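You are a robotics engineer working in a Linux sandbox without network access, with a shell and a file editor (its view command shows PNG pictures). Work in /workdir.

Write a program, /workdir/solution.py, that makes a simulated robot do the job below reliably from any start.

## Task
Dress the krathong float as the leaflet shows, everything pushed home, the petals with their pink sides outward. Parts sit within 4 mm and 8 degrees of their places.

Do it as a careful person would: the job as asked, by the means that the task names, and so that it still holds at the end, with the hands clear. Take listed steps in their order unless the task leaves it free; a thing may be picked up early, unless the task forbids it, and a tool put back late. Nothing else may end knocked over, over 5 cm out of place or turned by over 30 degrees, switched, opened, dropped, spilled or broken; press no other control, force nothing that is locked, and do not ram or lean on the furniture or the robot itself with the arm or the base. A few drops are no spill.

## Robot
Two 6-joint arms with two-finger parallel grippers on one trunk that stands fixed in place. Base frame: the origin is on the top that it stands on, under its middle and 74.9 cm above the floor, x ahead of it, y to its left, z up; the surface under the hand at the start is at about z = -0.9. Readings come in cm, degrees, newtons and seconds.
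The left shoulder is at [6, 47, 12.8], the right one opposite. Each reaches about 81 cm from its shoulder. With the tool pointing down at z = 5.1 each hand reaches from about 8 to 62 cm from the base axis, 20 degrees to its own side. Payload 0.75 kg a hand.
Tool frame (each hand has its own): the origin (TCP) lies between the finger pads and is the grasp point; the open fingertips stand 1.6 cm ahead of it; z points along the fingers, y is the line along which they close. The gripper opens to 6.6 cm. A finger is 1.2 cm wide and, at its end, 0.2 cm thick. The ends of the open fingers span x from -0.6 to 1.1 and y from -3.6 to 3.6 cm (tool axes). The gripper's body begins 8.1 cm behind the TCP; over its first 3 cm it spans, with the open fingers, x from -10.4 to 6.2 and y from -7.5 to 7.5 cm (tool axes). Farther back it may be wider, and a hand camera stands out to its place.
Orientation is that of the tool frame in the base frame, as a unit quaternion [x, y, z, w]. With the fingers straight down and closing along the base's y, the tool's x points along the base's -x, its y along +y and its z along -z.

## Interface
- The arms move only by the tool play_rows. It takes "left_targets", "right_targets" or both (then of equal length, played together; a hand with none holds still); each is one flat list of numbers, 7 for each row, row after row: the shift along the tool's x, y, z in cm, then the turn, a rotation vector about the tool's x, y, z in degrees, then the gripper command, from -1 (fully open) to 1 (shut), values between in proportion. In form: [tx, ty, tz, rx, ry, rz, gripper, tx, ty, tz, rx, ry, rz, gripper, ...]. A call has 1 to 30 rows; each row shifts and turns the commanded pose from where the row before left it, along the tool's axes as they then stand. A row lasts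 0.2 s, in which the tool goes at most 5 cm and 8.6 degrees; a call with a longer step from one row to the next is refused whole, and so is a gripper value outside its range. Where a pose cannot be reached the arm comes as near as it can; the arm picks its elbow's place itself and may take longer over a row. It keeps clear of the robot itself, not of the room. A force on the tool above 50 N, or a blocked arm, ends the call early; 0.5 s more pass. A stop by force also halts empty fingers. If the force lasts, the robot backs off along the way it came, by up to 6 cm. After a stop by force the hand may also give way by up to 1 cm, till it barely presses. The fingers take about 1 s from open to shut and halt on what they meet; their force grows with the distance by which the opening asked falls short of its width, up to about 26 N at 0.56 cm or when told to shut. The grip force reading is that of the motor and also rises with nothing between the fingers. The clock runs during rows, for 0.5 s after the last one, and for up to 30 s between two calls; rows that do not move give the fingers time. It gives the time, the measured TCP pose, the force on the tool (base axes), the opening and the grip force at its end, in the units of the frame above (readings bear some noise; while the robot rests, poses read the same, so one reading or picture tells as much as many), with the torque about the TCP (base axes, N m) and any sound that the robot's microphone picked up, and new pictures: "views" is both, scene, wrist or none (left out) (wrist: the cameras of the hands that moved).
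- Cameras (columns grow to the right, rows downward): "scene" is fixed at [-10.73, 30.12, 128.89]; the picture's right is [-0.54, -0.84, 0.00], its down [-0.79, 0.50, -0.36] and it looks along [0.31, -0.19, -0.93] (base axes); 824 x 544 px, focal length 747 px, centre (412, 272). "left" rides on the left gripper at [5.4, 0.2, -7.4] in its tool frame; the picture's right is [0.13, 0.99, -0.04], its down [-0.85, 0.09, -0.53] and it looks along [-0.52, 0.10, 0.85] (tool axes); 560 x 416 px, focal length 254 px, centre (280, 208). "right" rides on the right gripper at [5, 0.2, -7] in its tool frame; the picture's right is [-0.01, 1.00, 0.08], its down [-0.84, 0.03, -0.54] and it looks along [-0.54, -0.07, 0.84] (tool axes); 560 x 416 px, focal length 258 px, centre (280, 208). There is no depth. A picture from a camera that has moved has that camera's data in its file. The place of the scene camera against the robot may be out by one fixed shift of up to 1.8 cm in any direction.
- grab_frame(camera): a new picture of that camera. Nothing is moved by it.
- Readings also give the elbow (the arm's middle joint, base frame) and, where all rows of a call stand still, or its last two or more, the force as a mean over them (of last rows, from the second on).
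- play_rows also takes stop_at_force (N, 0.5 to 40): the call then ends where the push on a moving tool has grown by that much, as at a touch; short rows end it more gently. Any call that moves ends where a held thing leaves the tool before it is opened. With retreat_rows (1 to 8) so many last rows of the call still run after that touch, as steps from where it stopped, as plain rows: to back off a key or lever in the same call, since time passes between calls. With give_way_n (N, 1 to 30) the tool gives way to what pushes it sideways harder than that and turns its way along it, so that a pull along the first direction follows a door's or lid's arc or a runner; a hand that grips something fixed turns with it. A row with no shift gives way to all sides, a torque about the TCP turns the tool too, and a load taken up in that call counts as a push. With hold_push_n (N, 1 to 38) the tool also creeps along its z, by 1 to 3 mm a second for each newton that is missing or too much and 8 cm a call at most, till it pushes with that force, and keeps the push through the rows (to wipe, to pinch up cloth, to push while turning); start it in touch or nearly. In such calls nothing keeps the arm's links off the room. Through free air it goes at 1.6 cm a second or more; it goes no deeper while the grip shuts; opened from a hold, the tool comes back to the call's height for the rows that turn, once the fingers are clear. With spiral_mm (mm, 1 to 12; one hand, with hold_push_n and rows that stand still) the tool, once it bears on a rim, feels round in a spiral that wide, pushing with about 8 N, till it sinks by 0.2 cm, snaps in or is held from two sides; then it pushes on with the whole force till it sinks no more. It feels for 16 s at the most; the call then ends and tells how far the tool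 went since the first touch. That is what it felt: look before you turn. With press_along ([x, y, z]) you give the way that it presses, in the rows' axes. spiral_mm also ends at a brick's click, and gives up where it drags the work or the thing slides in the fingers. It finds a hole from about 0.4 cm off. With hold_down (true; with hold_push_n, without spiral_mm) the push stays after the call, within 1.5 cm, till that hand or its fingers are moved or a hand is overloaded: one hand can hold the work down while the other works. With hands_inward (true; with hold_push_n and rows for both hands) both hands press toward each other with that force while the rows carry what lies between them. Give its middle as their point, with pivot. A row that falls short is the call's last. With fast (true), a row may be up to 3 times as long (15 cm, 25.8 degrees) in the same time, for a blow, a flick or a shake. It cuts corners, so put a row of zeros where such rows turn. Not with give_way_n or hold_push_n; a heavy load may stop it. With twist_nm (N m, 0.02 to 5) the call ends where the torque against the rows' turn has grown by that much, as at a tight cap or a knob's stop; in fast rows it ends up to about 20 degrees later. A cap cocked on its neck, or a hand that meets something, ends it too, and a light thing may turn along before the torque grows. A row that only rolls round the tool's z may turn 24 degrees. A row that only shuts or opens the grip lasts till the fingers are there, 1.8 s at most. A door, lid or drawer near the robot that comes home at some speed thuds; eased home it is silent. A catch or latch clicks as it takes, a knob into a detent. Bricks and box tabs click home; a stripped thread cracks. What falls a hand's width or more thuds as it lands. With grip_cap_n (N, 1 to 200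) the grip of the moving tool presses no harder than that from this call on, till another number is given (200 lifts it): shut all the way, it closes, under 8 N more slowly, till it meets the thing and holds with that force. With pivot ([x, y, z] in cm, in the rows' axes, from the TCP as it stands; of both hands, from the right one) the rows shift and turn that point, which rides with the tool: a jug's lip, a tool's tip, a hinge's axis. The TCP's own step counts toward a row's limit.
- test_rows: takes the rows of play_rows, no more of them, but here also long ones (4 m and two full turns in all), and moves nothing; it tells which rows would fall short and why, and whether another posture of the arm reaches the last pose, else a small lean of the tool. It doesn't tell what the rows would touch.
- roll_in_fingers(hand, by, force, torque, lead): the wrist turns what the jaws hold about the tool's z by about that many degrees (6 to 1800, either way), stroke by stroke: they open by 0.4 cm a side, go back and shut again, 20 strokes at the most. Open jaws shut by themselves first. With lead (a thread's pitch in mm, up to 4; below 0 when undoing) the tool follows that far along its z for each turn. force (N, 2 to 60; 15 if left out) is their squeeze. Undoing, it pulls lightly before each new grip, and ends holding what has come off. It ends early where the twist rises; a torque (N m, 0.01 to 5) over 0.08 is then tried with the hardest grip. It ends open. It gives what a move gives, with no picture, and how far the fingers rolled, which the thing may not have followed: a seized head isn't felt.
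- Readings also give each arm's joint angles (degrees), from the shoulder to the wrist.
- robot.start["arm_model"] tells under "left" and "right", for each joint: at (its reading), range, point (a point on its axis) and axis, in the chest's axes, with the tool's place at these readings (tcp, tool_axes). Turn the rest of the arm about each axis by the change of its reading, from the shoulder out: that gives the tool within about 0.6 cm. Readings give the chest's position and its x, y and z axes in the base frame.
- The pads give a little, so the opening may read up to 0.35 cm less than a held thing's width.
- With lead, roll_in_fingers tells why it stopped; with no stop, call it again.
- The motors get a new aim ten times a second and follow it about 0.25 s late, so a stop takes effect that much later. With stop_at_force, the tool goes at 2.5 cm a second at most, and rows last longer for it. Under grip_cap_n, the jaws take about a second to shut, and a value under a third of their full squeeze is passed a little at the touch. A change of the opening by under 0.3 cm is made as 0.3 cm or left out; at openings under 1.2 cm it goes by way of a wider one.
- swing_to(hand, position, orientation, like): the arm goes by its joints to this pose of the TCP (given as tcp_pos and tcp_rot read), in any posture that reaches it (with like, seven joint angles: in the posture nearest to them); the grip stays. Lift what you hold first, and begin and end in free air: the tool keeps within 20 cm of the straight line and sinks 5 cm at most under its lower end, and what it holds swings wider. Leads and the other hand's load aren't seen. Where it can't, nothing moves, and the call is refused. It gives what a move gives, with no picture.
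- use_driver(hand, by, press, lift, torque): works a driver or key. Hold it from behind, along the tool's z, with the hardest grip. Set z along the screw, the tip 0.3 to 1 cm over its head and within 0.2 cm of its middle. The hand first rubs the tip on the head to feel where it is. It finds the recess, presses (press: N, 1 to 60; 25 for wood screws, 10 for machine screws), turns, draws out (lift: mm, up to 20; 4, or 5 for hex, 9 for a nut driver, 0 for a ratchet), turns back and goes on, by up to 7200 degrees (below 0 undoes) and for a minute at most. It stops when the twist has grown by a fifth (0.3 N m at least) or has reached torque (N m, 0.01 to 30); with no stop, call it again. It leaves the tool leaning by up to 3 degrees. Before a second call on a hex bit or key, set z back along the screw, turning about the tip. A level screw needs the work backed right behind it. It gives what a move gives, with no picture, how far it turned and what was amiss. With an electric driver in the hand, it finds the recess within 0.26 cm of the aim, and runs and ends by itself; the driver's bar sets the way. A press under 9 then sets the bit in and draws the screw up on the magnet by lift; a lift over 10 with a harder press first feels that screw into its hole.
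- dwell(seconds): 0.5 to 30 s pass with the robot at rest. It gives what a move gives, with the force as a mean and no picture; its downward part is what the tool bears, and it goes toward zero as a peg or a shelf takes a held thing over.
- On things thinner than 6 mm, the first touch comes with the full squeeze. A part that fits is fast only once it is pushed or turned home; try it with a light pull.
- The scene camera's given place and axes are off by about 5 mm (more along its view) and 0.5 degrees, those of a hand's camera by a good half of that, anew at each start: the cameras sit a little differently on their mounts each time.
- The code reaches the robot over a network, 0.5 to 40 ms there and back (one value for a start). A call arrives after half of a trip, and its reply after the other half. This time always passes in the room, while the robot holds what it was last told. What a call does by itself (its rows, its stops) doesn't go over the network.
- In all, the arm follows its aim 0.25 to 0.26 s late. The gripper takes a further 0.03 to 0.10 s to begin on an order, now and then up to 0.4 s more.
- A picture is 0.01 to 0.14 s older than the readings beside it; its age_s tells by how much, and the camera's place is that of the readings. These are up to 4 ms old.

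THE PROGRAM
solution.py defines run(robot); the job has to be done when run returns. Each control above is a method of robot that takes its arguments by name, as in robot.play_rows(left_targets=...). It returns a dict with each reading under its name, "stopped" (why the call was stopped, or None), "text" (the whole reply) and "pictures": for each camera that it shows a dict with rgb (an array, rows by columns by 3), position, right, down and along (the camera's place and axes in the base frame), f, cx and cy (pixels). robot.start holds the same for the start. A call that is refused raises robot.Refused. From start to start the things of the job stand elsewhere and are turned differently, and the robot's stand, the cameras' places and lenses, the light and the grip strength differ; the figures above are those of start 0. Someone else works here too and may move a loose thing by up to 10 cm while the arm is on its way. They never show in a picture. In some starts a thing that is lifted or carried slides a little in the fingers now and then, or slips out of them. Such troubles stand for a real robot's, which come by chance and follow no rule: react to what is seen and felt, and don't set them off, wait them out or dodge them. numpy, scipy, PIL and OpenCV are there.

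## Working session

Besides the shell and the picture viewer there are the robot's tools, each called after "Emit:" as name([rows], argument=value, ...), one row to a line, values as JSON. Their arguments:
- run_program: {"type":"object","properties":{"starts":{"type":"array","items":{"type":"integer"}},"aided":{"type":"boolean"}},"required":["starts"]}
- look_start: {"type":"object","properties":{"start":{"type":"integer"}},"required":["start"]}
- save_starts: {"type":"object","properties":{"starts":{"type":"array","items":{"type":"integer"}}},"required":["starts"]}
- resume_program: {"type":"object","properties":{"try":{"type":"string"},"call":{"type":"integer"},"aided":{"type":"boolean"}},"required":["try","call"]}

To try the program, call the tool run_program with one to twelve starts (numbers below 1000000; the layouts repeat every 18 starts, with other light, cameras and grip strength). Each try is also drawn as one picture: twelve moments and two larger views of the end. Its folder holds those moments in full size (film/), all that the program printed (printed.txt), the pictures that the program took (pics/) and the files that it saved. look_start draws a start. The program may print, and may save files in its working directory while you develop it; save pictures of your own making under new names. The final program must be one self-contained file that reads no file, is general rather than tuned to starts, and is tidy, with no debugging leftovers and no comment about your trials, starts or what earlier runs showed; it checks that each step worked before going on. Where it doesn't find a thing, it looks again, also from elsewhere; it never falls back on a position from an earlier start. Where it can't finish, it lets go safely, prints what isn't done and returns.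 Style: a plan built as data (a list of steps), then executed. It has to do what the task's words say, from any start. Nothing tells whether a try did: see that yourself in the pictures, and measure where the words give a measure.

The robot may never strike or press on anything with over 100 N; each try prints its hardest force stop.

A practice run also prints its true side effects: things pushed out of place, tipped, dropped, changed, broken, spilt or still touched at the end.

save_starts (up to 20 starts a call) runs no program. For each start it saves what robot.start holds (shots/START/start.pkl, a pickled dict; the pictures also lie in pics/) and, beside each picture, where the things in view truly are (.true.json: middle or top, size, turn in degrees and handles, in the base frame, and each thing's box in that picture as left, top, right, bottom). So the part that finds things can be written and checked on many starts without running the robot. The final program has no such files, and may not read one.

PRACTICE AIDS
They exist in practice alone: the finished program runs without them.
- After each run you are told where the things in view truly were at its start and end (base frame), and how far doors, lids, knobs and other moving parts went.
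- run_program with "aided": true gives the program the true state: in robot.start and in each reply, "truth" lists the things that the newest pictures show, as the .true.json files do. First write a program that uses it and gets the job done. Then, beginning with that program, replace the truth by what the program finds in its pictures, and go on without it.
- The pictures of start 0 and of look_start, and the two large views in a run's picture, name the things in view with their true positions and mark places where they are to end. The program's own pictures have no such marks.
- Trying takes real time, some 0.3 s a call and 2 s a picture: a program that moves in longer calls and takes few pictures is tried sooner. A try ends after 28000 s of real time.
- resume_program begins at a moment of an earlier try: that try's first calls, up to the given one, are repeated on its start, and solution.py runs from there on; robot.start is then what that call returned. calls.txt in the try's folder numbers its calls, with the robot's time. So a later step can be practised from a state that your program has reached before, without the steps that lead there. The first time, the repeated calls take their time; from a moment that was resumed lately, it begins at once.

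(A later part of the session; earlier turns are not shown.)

```bash
cd /workdir && ls -la . src dev && cat src/10_base.py
```

```text
.:
total 80
drwxr-xr-x  9 agent agent  4096 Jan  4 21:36 .
drwxr-xr-x 22 root  root   4096 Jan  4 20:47 ..
drwxr-xr-x  2 agent agent  4096 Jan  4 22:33 dev
-rw-r--r--  1 agent agent  1036 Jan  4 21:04 mont.py
drwxr-xr-x  2 agent agent  4096 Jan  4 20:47 pics
drwxr-xr-x 27 agent agent  4096 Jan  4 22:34 runs
drwxr-xr-x 20 agent agent  4096 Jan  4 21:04 shots
-rw-r--r--  1 agent agent 29442 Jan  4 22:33 solution.py
drwxr-xr-x  2 agent agent  4096 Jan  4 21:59 src
drwxr-xr-x  3 agent agent  4096 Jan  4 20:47 start0
drwxr-xr-x  2 agent agent  4096 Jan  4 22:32 v
-rw-r--r--  1 agent agent   236 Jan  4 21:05 z.py

dev:
total 552
drwxr-xr-x 2 agent agent   4096 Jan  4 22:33 .
drwxr-xr-x 9 agent agent   4096 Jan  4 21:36 ..
-rw-r--r-- 1 agent agent    636 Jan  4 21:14 a1.py
-rw-r--r-- 1 agent agent    432 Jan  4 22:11 a10.py
-rw-r--r-- 1 agent agent    809 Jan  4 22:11 a11.py
-rw-r--r-- 1 agent agent    526 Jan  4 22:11 a12.py
-rw-r--r-- 1 agent agent    472 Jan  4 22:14 a13.py
-rw-r--r-- 1 agent agent    428 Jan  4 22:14 a14.py
-rw-r--r-- 1 agent agent   2134 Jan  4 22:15 a15.py
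-rw-r--r-- 1 agent agent    599 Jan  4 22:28 a16.py
-rw-r--r-- 1 agent agent    419 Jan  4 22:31 a17.py
-rw-r--r-- 1 agent agent   1152 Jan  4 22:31 a18.py
-rw-r--r-- 1 agent agent   2630 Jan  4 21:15 a2.py
-rw-r--r-- 1 agent agent   1811 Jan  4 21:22 a3.py
-rw-r--r-- 1 agent agent   2149 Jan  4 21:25 a4.py
-rw-r--r-- 1 agent agent    696 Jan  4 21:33 a5.py
-rw-r--r-- 1 agent agent    348 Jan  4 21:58 a6.py
-rw-r--r-- 1 agent agent    603 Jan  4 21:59 a7.py
-rw-r--r-- 1 agent agent   1218 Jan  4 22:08 a8.py
-rw-r--r-- 1 agent agent   1577 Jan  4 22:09 a9.py
-rw-r--r-- 1 agent agent   2412 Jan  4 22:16 common.py
-rw-r--r-- 1 agent agent   1307 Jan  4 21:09 e1.py
-rw-r--r-- 1 agent agent   1000 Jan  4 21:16 e2.py
-rw-r--r-- 1 agent agent   1634 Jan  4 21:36 e3.py
-rw-r--r-- 1 agent agent   2205 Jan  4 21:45 e4.py
-rw-r--r-- 1 agent agent   3377 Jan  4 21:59 e5.py
-rw-r--r-- 1 agent agent   1126 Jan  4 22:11 e6.py
-rw-r--r-- 1 agent agent   5156 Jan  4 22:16 e7.py
-rw-r--r-- 1 agent agent   2962 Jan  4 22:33 e8.py
-rw-r--r-- 1 agent agent   2518 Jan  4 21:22 fl.py
-rw-r--r-- 1 agent agent 205081 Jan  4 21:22 id_005_start0.pkl
-rw-r--r-- 1 agent agent 203291 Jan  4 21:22 id_005_start14.pkl
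-rw-r--r-- 1 agent agent   1402 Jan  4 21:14 kin.py
-rw-r--r-- 1 agent agent   1000 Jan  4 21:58 off.py
-rw-r--r-- 1 agent agent   2091 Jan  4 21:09 probe_lib.py
-rw-r--r-- 1 agent agent   1203 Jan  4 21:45 rec.py
-rw-r--r-- 1 agent agent    923 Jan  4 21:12 show.py
-rw-r--r-- 1 agent agent   1128 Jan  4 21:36 view.py

src:
total 40
drwxr-xr-x 2 agent agent  4096 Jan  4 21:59 .
drwxr-xr-x 9 agent agent  4096 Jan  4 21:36 ..
-rw-r--r-- 1 agent agent  4751 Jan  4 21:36 10_base.py
-rw-r--r-- 1 agent agent 10341 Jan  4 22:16 20_arm.py
-rw-r--r-- 1 agent agent  4790 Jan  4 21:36 30_float.py
-rw-r--r-- 1 agent agent  2983 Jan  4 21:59 50_peg.py
"""Dress a krathong float: marigolds, petals, candle and incense, in the leaflet's order.

Lengths are in cm and angles in radians unless a name says otherwise.
"""
from dataclasses import dataclass, field

import cv2
import numpy as np
from scipy.optimize import least_squares
from scipy.spatial.transform import Rotation

HANDS = ("left", "right")
OTHER = {"left": "right", "right": "left"}
JOINTS = [0, 1, 3, 4, 5, 6]
DEG = np.pi / 180
UP = np.array([0.0, 0.0, 1.0])


class Trouble(Exception):
    """A step did not work out."""


# ---------------------------------------------------------------- poses

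def rot(v):
    """Rotation matrix of a rotation vector."""
    return cv2.Rodrigues(np.asarray(v, float))[0]


def rotvec(R):
    return Rotation.from_matrix(R).as_rotvec()


def pose(p=(0, 0, 0), R=None):
    T = np.eye(4)
    T[:3, 3] = p
    if R is not None:
        T[:3, :3] = R
    return T


def flat_pose(x, y, z, yaw):
    return pose((x, y, z), rot(UP * yaw))


def inv(T):
    return pose(-T[:3, :3].T @ T[:3, 3], T[:3, :3].T)


def apply(T, points):
    return np.asarray(points, float) @ T[:3, :3].T + T[:3, 3]


def raised(T, height):
    return pose(UP * height) @ T


def yaw_of(T):
    return np.arctan2(T[1, 0], T[0, 0])


def wrap(angle):
    return (angle + np.pi) % (2 * np.pi) - np.pi


def unit(v):
    return v / np.linalg.norm(v, axis=-1, keepdims=True)


def between(A, B, t):
    turn = rot(t * rotvec(A[:3, :3].T @ B[:3, :3]))
    return pose(A[:3, 3] + t * (B[:3, 3] - A[:3, 3]), A[:3, :3] @ turn)


def gap(A, B):
    """Distance and angle between two poses."""
    return np.linalg.norm(A[:3, 3] - B[:3, 3]), np.linalg.norm(rotvec(A[:3, :3].T @ B[:3, :3]))


def tool_axes(heading, lean=0.0, roll=0.0):
    """Fingers down, swung by lean toward the heading, then rolled about themselves."""
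    return rot(UP * heading) @ rot([0, -lean, 0]) @ np.diag([-1.0, 1.0, -1.0]) @ rot(UP * roll)


def ring(radius, count):
    a = np.arange(count) * 2 * np.pi / count
    return radius * np.c_[np.cos(a), np.sin(a), 0 * a]


# ---------------------------------------------------------------- kinematics

class Chain:
    """One arm's joints, from the model that the robot gives."""

    def __init__(self, model, chest):
        self.at = np.array(model["at"])[JOINTS] * DEG
        self.limits = np.array(model["range"])[JOINTS] * DEG
        self.points = np.array(model["point"])[JOINTS] + chest
        self.axes = unit(np.array(model["axis"])[JOINTS])
        axes = Rotation.from_matrix(np.array(model["tool_axes"]).T).as_matrix()
        self.tool = pose(np.array(model["tcp"]) + chest, axes)
        self.shoulder = self.points[1]

    def frames(self, q):
        """Tool pose, and a point and the axis of each joint."""
        R, t = np.eye(3), np.zeros(3)
        points, axes = np.empty((6, 3)), np.empty((6, 3))
        for i in range(6):
            points[i], axes[i] = R @ self.points[i] + t, R @ self.axes[i]
            R = R @ rot(self.axes[i] * (q[i] - self.at[i]))
            t = points[i] - R @ self.points[i]
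        return pose(t, R) @ self.tool, points, axes

    def forward(self, q):
        return self.frames(q)[0]

    def jacobian(self, q, point=(0, 0, 0)):
        T, points, axes = self.frames(q)
        return T, np.vstack([np.cross(axes, apply(T, point) - points).T, axes.T])

    def heading(self, p):
        return np.arctan2(p[1] - self.shoulder[1], p[0] - self.shoulder[0])

    def seed(self, T):
        """Joint angles near the usual elbow-up posture for a tool pose."""
        q = np.array([0, 15, 85, 0, 65, 0]) * DEG
        turn = wrap(self.heading(apply(T, (0, 0, -20))) - self.heading(self.points[4]))
        q[0] = self.at[0] + turn * self.axes[0][2]
        S, _, axes = self.frames(q)
        D = S[:3, :3].T @ T[:3, :3]
        q[5] = np.arctan2(D[1, 0] - D[0, 1], D[0, 0] + D[1, 1]) * np.sign(axes[5] @ S[:3, 2])
        return q

    def inverse(self, T, near=None):
        """Joint angles for a tool pose, or None where it is out of reach."""
        q = self.seed(T) if near is None else np.array(near)
        for _ in range(25):
            S, J = self.jacobian(q)
            turn = cv2.Rodrigues(T[:3, :3] @ S[:3, :3].T)[0].ravel()
            miss = np.r_[T[:3, 3] - S[:3, 3], 20 * turn]
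            if np.abs(miss).max() < 2e-3:
                if near is None:
                    q[5] = wrap(q[5])
                return q
            J[3:] *= 20
            step = np.linalg.solve(J.T @ J + 0.05 * np.eye(6), J.T @ miss)
            q += step * min(1.0, 0.5 / np.abs(step).max())
        return None

    def allows(self, q, margin=8 * DEG):
        return bool(np.all(q > self.limits[:, 0] + margin) and np.all(q < self.limits[:, 1] - margin))
```

```bash
cd /workdir && cat src/20_arm.py src/30_float.py
```

```text
# ---------------------------------------------------------------- cameras

@dataclass
class Shot:
    """A hand camera's picture with the readings that go with it."""
    arm: "Arm"
    rgb: np.ndarray
    q: np.ndarray
    read: np.ndarray
    f: float = 0.0
    camera: np.ndarray = None

    def __post_init__(self):
        self.centre = (np.array(self.rgb.shape[1::-1]) - 1) / 2
        self.place(self.arm.errors)

    def place(self, errors):
        """Put the camera where the arm's errors say that it truly is."""
        chain = self.arm.chain
        bend = chain.forward(self.q + errors[:6]) @ inv(chain.forward(self.q))
        self.camera = bend @ self.read @ pose(errors[6:9], rot(errors[9:12]))
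        self.tool = bend @ self.read @ inv(self.arm.mount)
        self.f = self.arm.focal * (1 + errors[12])

    @property
    def eye(self):
        return self.camera[:3, 3]

    def project(self, points):
        local = apply(inv(self.camera), points)
        return local[..., :2] / np.maximum(local[..., 2:], 0.5) * self.f + self.centre

    def rays(self, pixels):
        flat = (np.asarray(pixels, float) - self.centre) / self.f
        return np.concatenate([flat, np.ones_like(flat[..., :1])], -1) @ self.camera[:3, :3].T

    def on_level(self, pixels, z):
        rays = self.rays(pixels)
        return self.eye + rays * ((z - self.eye[2]) / np.minimum(rays[..., 2:], -1e-3))

    def shows(self, pixels, margin=0):
        return np.all(np.abs(pixels - self.centre) < self.centre - margin, axis=-1)


# ---------------------------------------------------------------- arms

class Arm:
    """Moves one arm in true poses, making up for its joints' offsets and friction."""

    OPEN = 6.6

    def __init__(self, robot, hand):
        start = robot.start
        self.robot, self.hand = robot, hand
        self.chain = Chain(start["arm_model"][hand], np.array(start["chest position"]))
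        self.errors = np.zeros(13)  # joint offsets, camera shift, camera turn, focal length
        self.sag = np.array([0, 1, 0.4, 0, 0, 0]) * DEG  # joint minus aim, without friction
        self.grip = -1.0
        self.note(start)
        self.aim, self.aim_q = self.read.copy(), self.q.copy()
        picture = start["pictures"][hand]
        self.focal = picture["f"]
        self.mount = inv(self.read) @ self.camera_pose(picture)

    @staticmethod
    def camera_pose(picture):
        axes = np.c_[picture["right"], picture["down"], picture["along"]]
        return pose(picture["position"], Rotation.from_matrix(axes).as_matrix())

    def note(self, reply):
        """Take in the readings of a reply."""
        h = self.hand
        self.read = pose(reply[h + "_tcp_pos"], Rotation.from_quat(reply[h + "_tcp_rot"]).as_matrix())
        self.width = reply[h + "_grip_width"]
        self.force = np.array(reply[h + "_contact_force"])
        q = np.array(reply[h + "_joint angles"])[JOINTS] * DEG
        T, J = self.chain.jacobian(q)
        miss = np.r_[self.read[:3, 3] - T[:3, 3], rotvec(self.read[:3, :3] @ T[:3, :3].T)]
        weight = np.array([100, 100, 100, 1200, 1200, 1200.0])
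        A = np.vstack([J * weight[:, None], 1500 * np.eye(6)])
        self.q = q + np.linalg.lstsq(A, np.r_[miss * weight, np.zeros(6)], rcond=None)[0]

    @property
    def joints(self):
        return self.q + self.errors[:6]

    @property
    def tool(self):
        return self.chain.forward(self.joints)

    @property
    def lens(self):
        """The camera's true pose in the tool frame."""
        return self.mount @ pose(self.errors[6:9], rot(self.errors[9:12]))

    def shot_of(self, reply):
        picture = reply["pictures"][self.hand]
        return Shot(self, np.asarray(picture["rgb"]), self.q.copy(), self.camera_pose(picture))

    def look(self):
        return self.shot_of(self.play([], still=2, views="wrist"))

    def resume(self):
        """Give the motors a known aim where the arm stands, since rows only count from the last one."""
        self.aim_q = self.q - self.sag
        self.aim = self.chain.forward(self.aim_q)
        self.note(self.robot.swing_to(
            hand=self.hand, position=self.aim[:3, 3].tolist(), like=(np.insert(self.aim_q, 2, 0) / DEG).tolist(),
            orientation=Rotation.from_matrix(self.aim[:3, :3]).as_quat().tolist()))

    def play(self, aims, still=0, views="none", **options):
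        """Lead the motors' aim through these joint readings, one row each."""
        before = self.q
        aims = [self.aim_q, *aims]
        way = np.sign(aims[-1] - aims[max(len(aims) - 3, 0)])
        aims = aims[1:] + aims[-1:] * still
        for first in range(0, len(aims), 30):
            rows = []
            for q in aims[first:first + 30]:
                T = self.chain.forward(q)
                step = inv(self.aim) @ T
                rows += [*step[:3, 3], *(rotvec(step[:3, :3]) / DEG), self.grip]
                self.aim, self.aim_q = T, q
            targets = {self.hand + "_targets": [float(v) for v in rows]}
            reply = self.robot.play_rows(views=views, **targets, **options)
            self.note(reply)
            if reply["stopped"] or "out of reach" in reply["text"]:
                self.resume()
                raise Trouble("the %s hand was stopped" % self.hand)
        lag, band = self.q - self.aim_q, self.band(self.q)
        sliding = (self.q - before) * way > 0.1 * DEG
        self.sag = np.where(sliding, lag + way * band, np.clip(self.sag, lag - band, lag + band))
        return reply

    def load(self, q):
        """How far the arm is stretched out, 1 being usual."""
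        wrist = self.chain.frames(q)[1][4]
        return (np.hypot(*(wrist - self.chain.shoulder)[:2]) + 10) / 52

    def band(self, q):
        """How far friction lets each joint trail its aim, either way."""
        return np.array([0.1, self.load(q), 0.2, 0.15, 0.12, 0.15]) * DEG

    def follow(self, path, pace=2.5, **options):
        """Go through true joint angles, aiming past them by what weight and friction hold back."""
        aims, last = [self.aim_q], self.joints
        side = np.clip((self.aim_q - self.q + self.sag) / self.band(self.q), -1, 1)
        for q in path:
            side = np.clip(side + (q - last) / (0.08 * DEG), -1, 1)
            self.sag[1] *= self.load(q) / self.load(last)
            goal, begin = q - self.errors[:6] - self.sag + side * self.band(q), aims[-1]
            length, angle = gap(self.chain.forward(begin), self.chain.forward(goal))
            count = int(max(length / pace, angle / (6.5 * DEG), np.abs(goal - begin).max() / (7 * DEG))) + 1
            aims += [begin + (goal - begin) * (i + 1) / count for i in range(count)]
            last = q
        return self.play(aims[1:], **options)

    def line(self, goal, begin=None):
        """True joint angles along the straight way to a pose, or None where it can't be gone."""
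        q = self.joints if begin is None else begin
        T = self.chain.forward(q)
        length, angle = gap(T, goal)
        count = int(max(length / 2.0, angle / (6 * DEG))) + 1
        path = []
        for i in range(count):
            after = self.chain.inverse(between(T, goal, (i + 1) / count), q)
            if after is None or not self.chain.allows(after - self.errors[:6], 3 * DEG):
                return None
            if np.abs(after - q).max() > 30 * DEG:
                return None
            q = after
            path.append(q)
        return path

    def go(self, goal, pace=2.5, **options):
        path = self.line(goal)
        if path is None:
            raise Trouble("the %s hand can't go there" % self.hand)
        return self.follow(path, pace, **options)

    def fingers(self, width, force=200):
        """Set the opening; at 0 the fingers shut with the given force."""
        self.grip = float(np.clip(1 - 2 * width / self.OPEN, -1, 1))
        self.play([], still=3, grip_cap_n=force)

    def miss(self, goal, point):
        return apply(goal, point) - apply(self.tool, point)

    def nudge(self, goal, point, rise, slack=0.02):
        """One small step up or down that brings a tool point onto the goal's plumb line; gives the rise made."""
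        T, J = self.chain.jacobian(self.joints, point)
        miss = self.miss(goal, point)
        aside = miss[:2] * max(0.0, 1 - slack / (np.hypot(*miss[:2]) + 1e-6))
        turn = rotvec(goal[:3, :3] @ T[:3, :3].T)
        turn *= max(0.0, 1 - 0.6 * DEG / (np.linalg.norm(turn) + 1e-6))
        weight = np.array([1, 1, 1 if rise else 0.15, 6, 6, 6])
        side = (self.aim_q - self.q + self.sag) / self.band(self.q)
        cost = np.array([3, 1 if rise else 300, 1, 1, 1, 0.3])
        for _ in range(2):
            A = np.vstack([J * weight[:, None], np.diag(cost)])
            step = np.linalg.lstsq(A, np.r_[np.r_[aside, rise, turn] * weight, np.zeros(6)], rcond=None)[0]
            cost = np.where(step * side < 0, cost + [10, 0, 8, 3, 3, 1], cost)
        self.follow([self.joints + step])
        return miss[2] - self.miss(goal, point)[2]

    def sink(self, goal, point=(0, 0, 0), within=0.05):
        """Come down onto a goal from a little above it."""
        for _ in range(16):
            miss = self.miss(goal, point)
            if miss[2] > -0.12 and np.hypot(*miss[:2]) < within:
                return
            self.nudge(goal, point, max(0.8 * miss[2], -0.5) if miss[2] < -0.12 else 0)
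            within += 0.003

    def press(self, goal, point, give, stride, slack):
        """Go down to the goal, but end where the arm has given way by so much; gives the way left."""
        short, sag = 0.0, self.sag.copy()
        for _ in range(25):
            if self.miss(goal, point)[2] > 0 or short > give:
                break
            short = max(0.0, short + stride + self.nudge(goal, point, -stride, slack))
            print('     press', self.miss(goal, point), round(short, 2), self.force, round(self.width, 2))
        self.sag = sag
        return -self.miss(goal, point)[2]

    def draw(self, point, height):
        """Pull a tool point straight up."""
        goal = raised(self.tool, height)
        for _ in range(15):
            if self.miss(goal, point)[2] < 0:
                return
            self.nudge(goal, point, 0.55, 0.04)
            print('     draw', self.miss(goal, point), self.force)

# ---------------------------------------------------------------- the float

# The kit's shapes at full size; its true size is measured on the float.
FLOAT_RADIUS, FLOAT_HEIGHT = 10.0, 4.0
HOLES = np.vstack([np.zeros((1, 3)), ring(8.6, 8), ring(5.2, 5), ring(2.3, 3)])
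HOLE_KINDS = ["candle"] + ["petal"] * 8 + ["marigold"] * 5 + ["incense"] * 3
HOLE_AREAS = np.array([1.14] + [0.43] * 8 + [0.13] * 5 + [0.06] * 3)
ERROR_SPREAD = np.r_[np.array([2.5, 0.6, 0.4, 4, 3, 4]) * DEG, [0.25] * 3, [0.3 * DEG] * 3, 0.004]


def disc(size):
    return cv2.getStructuringElement(cv2.MORPH_ELLIPSE, (size, size))


def dark_spots(rgb):
    """Column, row and area of each dark spot on an even, pale green ground."""
    green = rgb[:, :, 1].astype(np.float32)
    ground = cv2.morphologyEx(cv2.GaussianBlur(green, (0, 0), 1), cv2.MORPH_CLOSE, np.ones((37, 37)))
    count, labels, stats, _ = cv2.connectedComponentsWithStats((green < 0.55 * ground).astype(np.uint8))
    spots = []
    for i in range(1, count):
        x, y, w, h, area = stats[i]
        if not 2 <= area <= 1200 or min(x, y) < 5 or x + w > rgb.shape[1] - 5 or y + h > rgb.shape[0] - 5:
            continue
        window = np.s_[y - 4:y + h + 4, x - 4:x + w + 4]
        core = (labels[window] == i).astype(np.uint8)
        inner = cv2.dilate(core, disc(5)) > 0
        around = (cv2.dilate(core, disc(9)) > 0) & ~inner
        r, g, b = np.median(rgb[window][around], axis=0)
        if g < 40 or not 0.55 * g < r < 1.1 * g or b > 1.08 * g or green[window][around].std() > 0.13 * g:
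            continue
        ink = np.clip((0.85 - green[window] / g) / 0.7, 0, 1) * inner
        if ink.sum() > 1:
            rows, columns = np.mgrid[window]
            spots.append([(ink * columns).sum() / ink.sum(), (ink * rows).sum() / ink.sum(), ink.sum()])
    return np.array(spots).reshape(-1, 3)


def spots_on_level(shot, z):
    """The dark spots' pixels, their places on a level as complex numbers, and the holes they may be."""
    spots = dark_spots(shot.rgb)
    places = shot.on_level(spots[:, :2], z)
    depth = (places - shot.eye) @ shot.camera[:3, 2]
    areas = spots[:, 2] * np.abs(depth) ** 3 / (shot.f ** 2 * abs(shot.eye[2] - z))
    return spots[:, :2], places[:, 0] + 1j * places[:, 1], np.abs(np.log(areas[:, None] / HOLE_AREAS) + 0.15) < 0.7


def match_holes(shot, z, scale, slack, yaw=None):
    """Find the float's pattern of holes anywhere in a picture: their pixels and numbers."""
    pixels, places, may_be = spots_on_level(shot, z)
    pattern = (HOLES[:, 0] + 1j * HOLES[:, 1]) * scale
    spot, hole = np.nonzero(may_be)
    a, b = np.triu_indices(len(spot), 1)
    seen, known = places[spot[a]] - places[spot[b]], pattern[hole[a]] - pattern[hole[b]]
    fits = (np.abs(known) > 2) & (np.abs(np.abs(seen) - np.abs(known)) < slack * (0.6 + 0.15 * np.abs(known)))
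    if yaw is not None:
        fits &= np.abs(wrap(np.angle(seen) - np.angle(known) - yaw)) < 22 * DEG
    if not fits.any():
        return pixels[:0], hole[:0]
    turn = seen[fits] / known[fits]
    shift = places[spot[a[fits]]] - turn * pattern[hole[a[fits]]]
    misses = np.abs(turn[:, None] * pattern[hole] + shift[:, None] - places[spot])
    miss = misses[np.clip(1 - (misses / slack) ** 2, 0, 1).sum(1).argmax()]
    order = [i for i in np.argsort(miss) if miss[i] < slack]
    keep = [order[i] for i in np.unique(hole[order], return_index=True)[1]]
    return pixels[spot[keep]], hole[keep]


def fit_flat(model, seen):
    """The turn and shift in the plane that carry model points onto seen ones."""
    m, s = model[:, 0] + 1j * model[:, 1], seen[:, 0] + 1j * seen[:, 1]
    yaw = np.angle(np.sum((s - s.mean()) * np.conj(m - m.mean())))
    shift = s.mean() - np.exp(1j * yaw) * m.mean()
    return shift.real, shift.imag, yaw


def calibrate(arms, sightings, top, scale):
    """Fit both arms' errors and the float's pose and size to all sightings of its holes."""
    def unpack(x):
        return dict(zip(HANDS, x[5:].reshape(2, -1) * ERROR_SPREAD)), flat_pose(*x[:4]), x[4]

    def misses(x):
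        errors, T, size = unpack(x)
        out = [x[5:], [(size - 0.96) / 0.05]]
        for shot, pixels, holes in sightings:
            shot.place(errors[shot.arm.hand])
            out.append((shot.project(apply(T, HOLES[holes] * size)) - pixels).ravel() / 0.7)
        return np.concatenate(out)

    x = np.r_[top[:3, 3], yaw_of(top), scale, np.concatenate([arms[h].errors / ERROR_SPREAD for h in HANDS])]
    x = least_squares(misses, x, method="lm", max_nfev=400).x
    fit = least_squares(misses, x, loss="soft_l1", f_scale=2.0, max_nfev=8)
    errors, top, scale = unpack(fit.x)
    for hand in HANDS:
        arms[hand].errors = errors[hand]
    return top, scale, 0.7 * np.median(np.abs(fit.fun[len(x) - 4:]))
```

```bash
cd /workdir && cat src/50_peg.py dev/rec.py dev/common.py dev/off.py dev/view.py
```

```text
# ---------------------------------------------------------------- the held part

GRAIN = 0.02


def sample(shot, points):
    """The picture's colours where these points (rows by columns by 3) show."""
    pixels = shot.project(points).astype(np.float32)
    return cv2.remap(shot.rgb.astype(np.float32), pixels[..., 0], pixels[..., 1], cv2.INTER_LINEAR)


def find_peg(shot, part, width, length, point, span=0.7):
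    """Find the lower end of a part that is expected at a pose.

    Gives the tip and a point farther up its middle, on the plane through the
    expected axis that faces the camera, and how well the outline matched.
    """
    tip, axis = part[:3, 3], part[:3, 2]
    side = unit(np.cross(axis, shot.eye - tip))
    u = np.arange(-span - 1.5 * width - 0.3, span + 1.5 * width + 0.3, GRAIN)
    v = np.arange(-span - 0.4, length + span, GRAIN)
    colour = np.log(sample(shot, tip + u[None, :, None] * side + v[:, None, None] * axis) + 12)
    r, g, b = np.moveaxis(colour, 2, 0)
    looks = np.dstack([2.0 * (r - g) + 0.6 * (g - b), 0.5 * (r + g)])
    looks -= np.median(looks, axis=1, keepdims=True)
    warm = np.maximum(looks[..., 0], 0)
    strength = warm + np.minimum(0.6 * np.abs(looks[..., 1]), 1.5 * warm)
    tu, tv = np.meshgrid(np.arange(-0.5 * width - 0.3, 0.5 * width + 0.301, GRAIN), np.arange(-0.3, length, GRAIN))
    best = None
    for level in (0.2, 0.45, 1.0):
        image = np.minimum(strength / level, 1).astype(np.float32)
        for tilt in np.arange(-14, 15, 2) * DEG:
            across, along = tu * np.cos(tilt) - tv * np.sin(tilt), tu * np.sin(tilt) + tv * np.cos(tilt)
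            half = 0.5 * width * np.minimum((along + 0.1) / (point + 0.1), 1)
            shape = np.clip(np.minimum(half - np.abs(across), along) / 0.08 + 0.7, 0, 1).astype(np.float32)
            _, score, _, (i, j) = cv2.minMaxLoc(cv2.matchTemplate(image, shape, cv2.TM_CCOEFF_NORMED))
            if best is None or score > best[0]:
                best = score, u[i] - tu[0, 0], v[j] - tv[0, 0], tilt, image
    score, across, along, tilt, image = best
    found = tip + across * side + along * axis
    return found, found + length * (np.sin(tilt) * side + np.cos(tilt) * axis), score, image


def fit_hold(hold, views):
    """The part's pose in the hand, from (shot, tool pose, tip, upper point) of each view."""
    def moved(x):
        return pose(x[:3], rot(x[3:])) @ hold

    def misses(x):
        out = list(x / [0.3, 0.2, 0.3, 3 * DEG, 6 * DEG, 3 * DEG])
        for shot, tool, tip, upper in views:
            part = tool @ moved(x)
            side = unit(np.cross(part[:3, 2], shot.eye - tip))
            rise = np.cross(unit(shot.eye - tip), side)
            higher = apply(part, UP * np.linalg.norm(upper - tip))
            out += [(part[:3, 3] - tip) @ side / 0.03, (part[:3, 3] - tip) @ rise / 0.08, (higher - upper) @ side / 0.04]
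        return out

    fit = least_squares(misses, np.zeros(6))
    return moved(fit.x), fit.fun


import pickle, time as _time
np.set_printoptions(suppress=True, precision=2, linewidth=200)
class Rec:
    """development only: records every call"""
    def __init__(s, robot):
        s.r = robot; s.start = robot.start; s.Refused = robot.Refused; s.log = []; s.n = 0; s.truth = {}; s.last=robot.start
        s.keep('start', {}, robot.start)
    def keep(s, name, kw, r):
        d = {k: v for k, v in r.items() if k != 'pictures'}; d['call'] = name; d['kw'] = kw; d['n'] = s.n
        d['pictures'] = {c: {k: (cv2.imencode('.png', np.asarray(v)[:, :, ::-1])[1] if k == 'rgb' else v) for k, v in p.items()} for c, p in r.get('pictures', {}).items()}
        s.log.append(d); s.last = r
    def __getattr__(s, name):
        def f(**kw):
            r = getattr(s.r, name)(**kw); s.n += 1; s.keep(name, kw, r)
            if r.get('stopped'): print('   STOP', s.n, r['stopped'])
            for l in r['text'].split('\n'):
                if not l.startswith(('time:','left_','right_','chest ','right joints','left joints','taken','every row')): print('   NOTE',s.n,l[:200])
            return r
        return f
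    def save(s, /, **extra):
        pickle.dump((s.log, extra), open('log.pkl', 'wb'))

def things(r,name): return [t for t in r['truth'] if name in t['name']]
def nearest(r,name,p):
    l=things(r,name)
    if not l: return None
    t=min(l,key=lambda t:np.linalg.norm(np.array(t['centre'])-p)); return {k:t[k] for k in('centre','yaw','tilt','foot_top_z')}
def swing(arm,T):
    q=arm.chain.inverse(T); assert q is not None and arm.chain.allows(q-arm.errors[:6]),(T,q)
    return arm.follow([q])
def view_pose(arm,target,heading,lean,roll,dist,off=(0,0)):
    R=tool_axes(heading,lean,roll); L=arm.lens
    eye=target-R@L[:3,:3]@unit(np.array([off[0],off[1],1.]))*dist
    return pose(eye-R@L[:3,3],R)
def park(arm):
    sg=1 if arm.hand=='left' else -1
    swing(arm,pose([22,24*sg,24],tool_axes(-sg*55*DEG,10*DEG)))
VIEWS=[(0,15,0,21),(0,25,80,20),(0,25,150,19),(30,35,60,18),(-30,35,0,17),(-25,25,-80,21),(0,30,-150,19),(25,15,-60,24),(0,35,0,16)]
def setup(robot):
    arms={h:Arm(robot,h) for h in HANDS}
    t=things(robot.start,'float')[0]; c=np.array([*t['centre'][:2],3.4]); top=flat_pose(*c,0); S=[]
    for h in HANDS: arms[h].resume(); park(arms[h])
    for h in HANDS:
        a=arms[h]; hd=a.chain.heading(c)
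        for dh,lean,roll,dist in VIEWS:
            T=view_pose(a,c,hd+dh*DEG,lean*DEG,roll*DEG,dist,(0,-.25)); swing(a,T); sh=a.look(); px,ho=match_holes(sh,c[2],.96,.8)
            if len(ho)>=8: S.append((sh,px,ho))
            else: print('few',h,len(ho))
        park(a)
    t0=_time.time(); top,s,e=calibrate(arms,S,top,.96)
    print('cal',top[:3,3],yaw_of(top)/DEG,s,e,t,_time.time()-t0)
    for h in HANDS: print(h,arms[h].errors[:6]/DEG,arms[h].errors[6:9],arms[h].errors[9:12]/DEG,arms[h].errors[12]*100)
    return arms,top,s
def quick(robot):
    arms={h:Arm(robot,h) for h in HANDS}
    arms['left'].errors=np.r_[np.array([-1.65,-.05,.08,2.89,1.01,2.78])*DEG,-.41,-.06,.47,np.array([-.14,.05,.05])*DEG,.0016]
    arms['right'].errors=np.r_[np.array([-2.62,-.15,.09,6.57,.74,-5.84])*DEG,.03,-.16,.02,np.array([.1,-.05,-.08])*DEG,.002]
    for h in HANDS: arms[h].resume(); park(arms[h])
    return arms,flat_pose(36.04,1.12,3.0,2.07*DEG),.9933

FL=[[35.9,.9],[37,0],[34.3,-2.3],[38.6,-3],[38.8,-3.1],[34.9,-4.7],[39.2,-3.1],[36.4,-2.1],[38.8,-2.1],[36.7,-2.7],[33.3,-5.7],[35.4,-6.6],[36.4,-3.1],[39.8,-2.3],[34.7,1.8],[39.9,-7],[40.6,-1.5],[36.5,2.1]]
def layout(st): return int(np.linalg.norm(np.array(FL)-things(st,'float')[0]['centre'][:2],axis=1).argmin())
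import sys,glob; sys.path.insert(0,'/workdir/dev')
from view import *
for _f in sorted(glob.glob('/workdir/src/*.py')): exec(compile(open(_f).read(),_f,'exec'))
np.set_printoptions(suppress=True, precision=2, linewidth=200)
class Fake:
    def __init__(s,start): s.start=start
def dec(e):
    e=dict(e); e['pictures']={c:dict(p,rgb=rgb(p)) for c,p in e['pictures'].items()}; return e
class Log:
    def __init__(s,run):
        s.L,s.ex=load(run); s.arms={h:Arm(Fake(dec(s.L[0])),h) for h in HANDS}
        for h in HANDS: s.arms[h].errors=s.ex['errors'][h]
        aim={h:s.arms[h].aim.copy() for h in HANDS}
        for e in s.L:
            for h in HANDS:
                for r in np.array(e['kw'].get(h+'_targets',[])).reshape(-1,7): aim[h]=aim[h]@pose(r[:3],rot(r[3:6]*DEG))
            e['aim']=dict(aim)
    def arm(s,n,h): a=s.arms[h]; a.note(s.L[n]); return a
    def shot(s,n,h=None):
        h=h or [c for c in s.L[n]['pictures'] if c!='scene'][0]; return s.arm(n,h).shot_of(dec(s.L[n]))
import pickle,cv2,numpy as np,sys,glob
def load(run):
    L,ex=pickle.load(open(sorted(glob.glob(f'/workdir/runs/{run}*/log.pkl'))[0],'rb'))
    return L,ex
def rgb(p): return cv2.imdecode(p['rgb'],1)[:,:,::-1].copy()
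def mont(ims,cols,fn='/workdir/v/a.jpg',scale=1):
    H=max(i.shape[0] for i in ims);W=max(i.shape[1] for i in ims)
    rows=(len(ims)+cols-1)//cols
    out=np.zeros((rows*H,cols*W,3),np.uint8)
    for k,i in enumerate(ims): out[k//cols*H:k//cols*H+i.shape[0],k%cols*W:k%cols*W+i.shape[1]]=i
    if scale!=1: out=cv2.resize(out,None,fx=scale,fy=scale,interpolation=cv2.INTER_AREA if scale<1 else cv2.INTER_CUBIC)
    cv2.imwrite(fn,out)
if __name__=='__main__':
    L,_=load(sys.argv[1]); a,b=int(sys.argv[2]),int(sys.argv[3]); ims=[]
    for e in L:
        if a<=e['n']<=b:
            for c,p in e['pictures'].items():
                im=rgb(p)[:,:,::-1]; im=(cv2.resize(im,(560,370)) if c=='scene' else im[::-1,::-1]).copy(); cv2.putText(im,f"{e['n']} {c}",(5,20),0,.7,(0,0,255),2); ims.append(im)
    mont(ims,int(sys.argv[5]) if len(sys.argv)>5 else 3,scale=float(sys.argv[4]) if len(sys.argv)>4 else 1)
```

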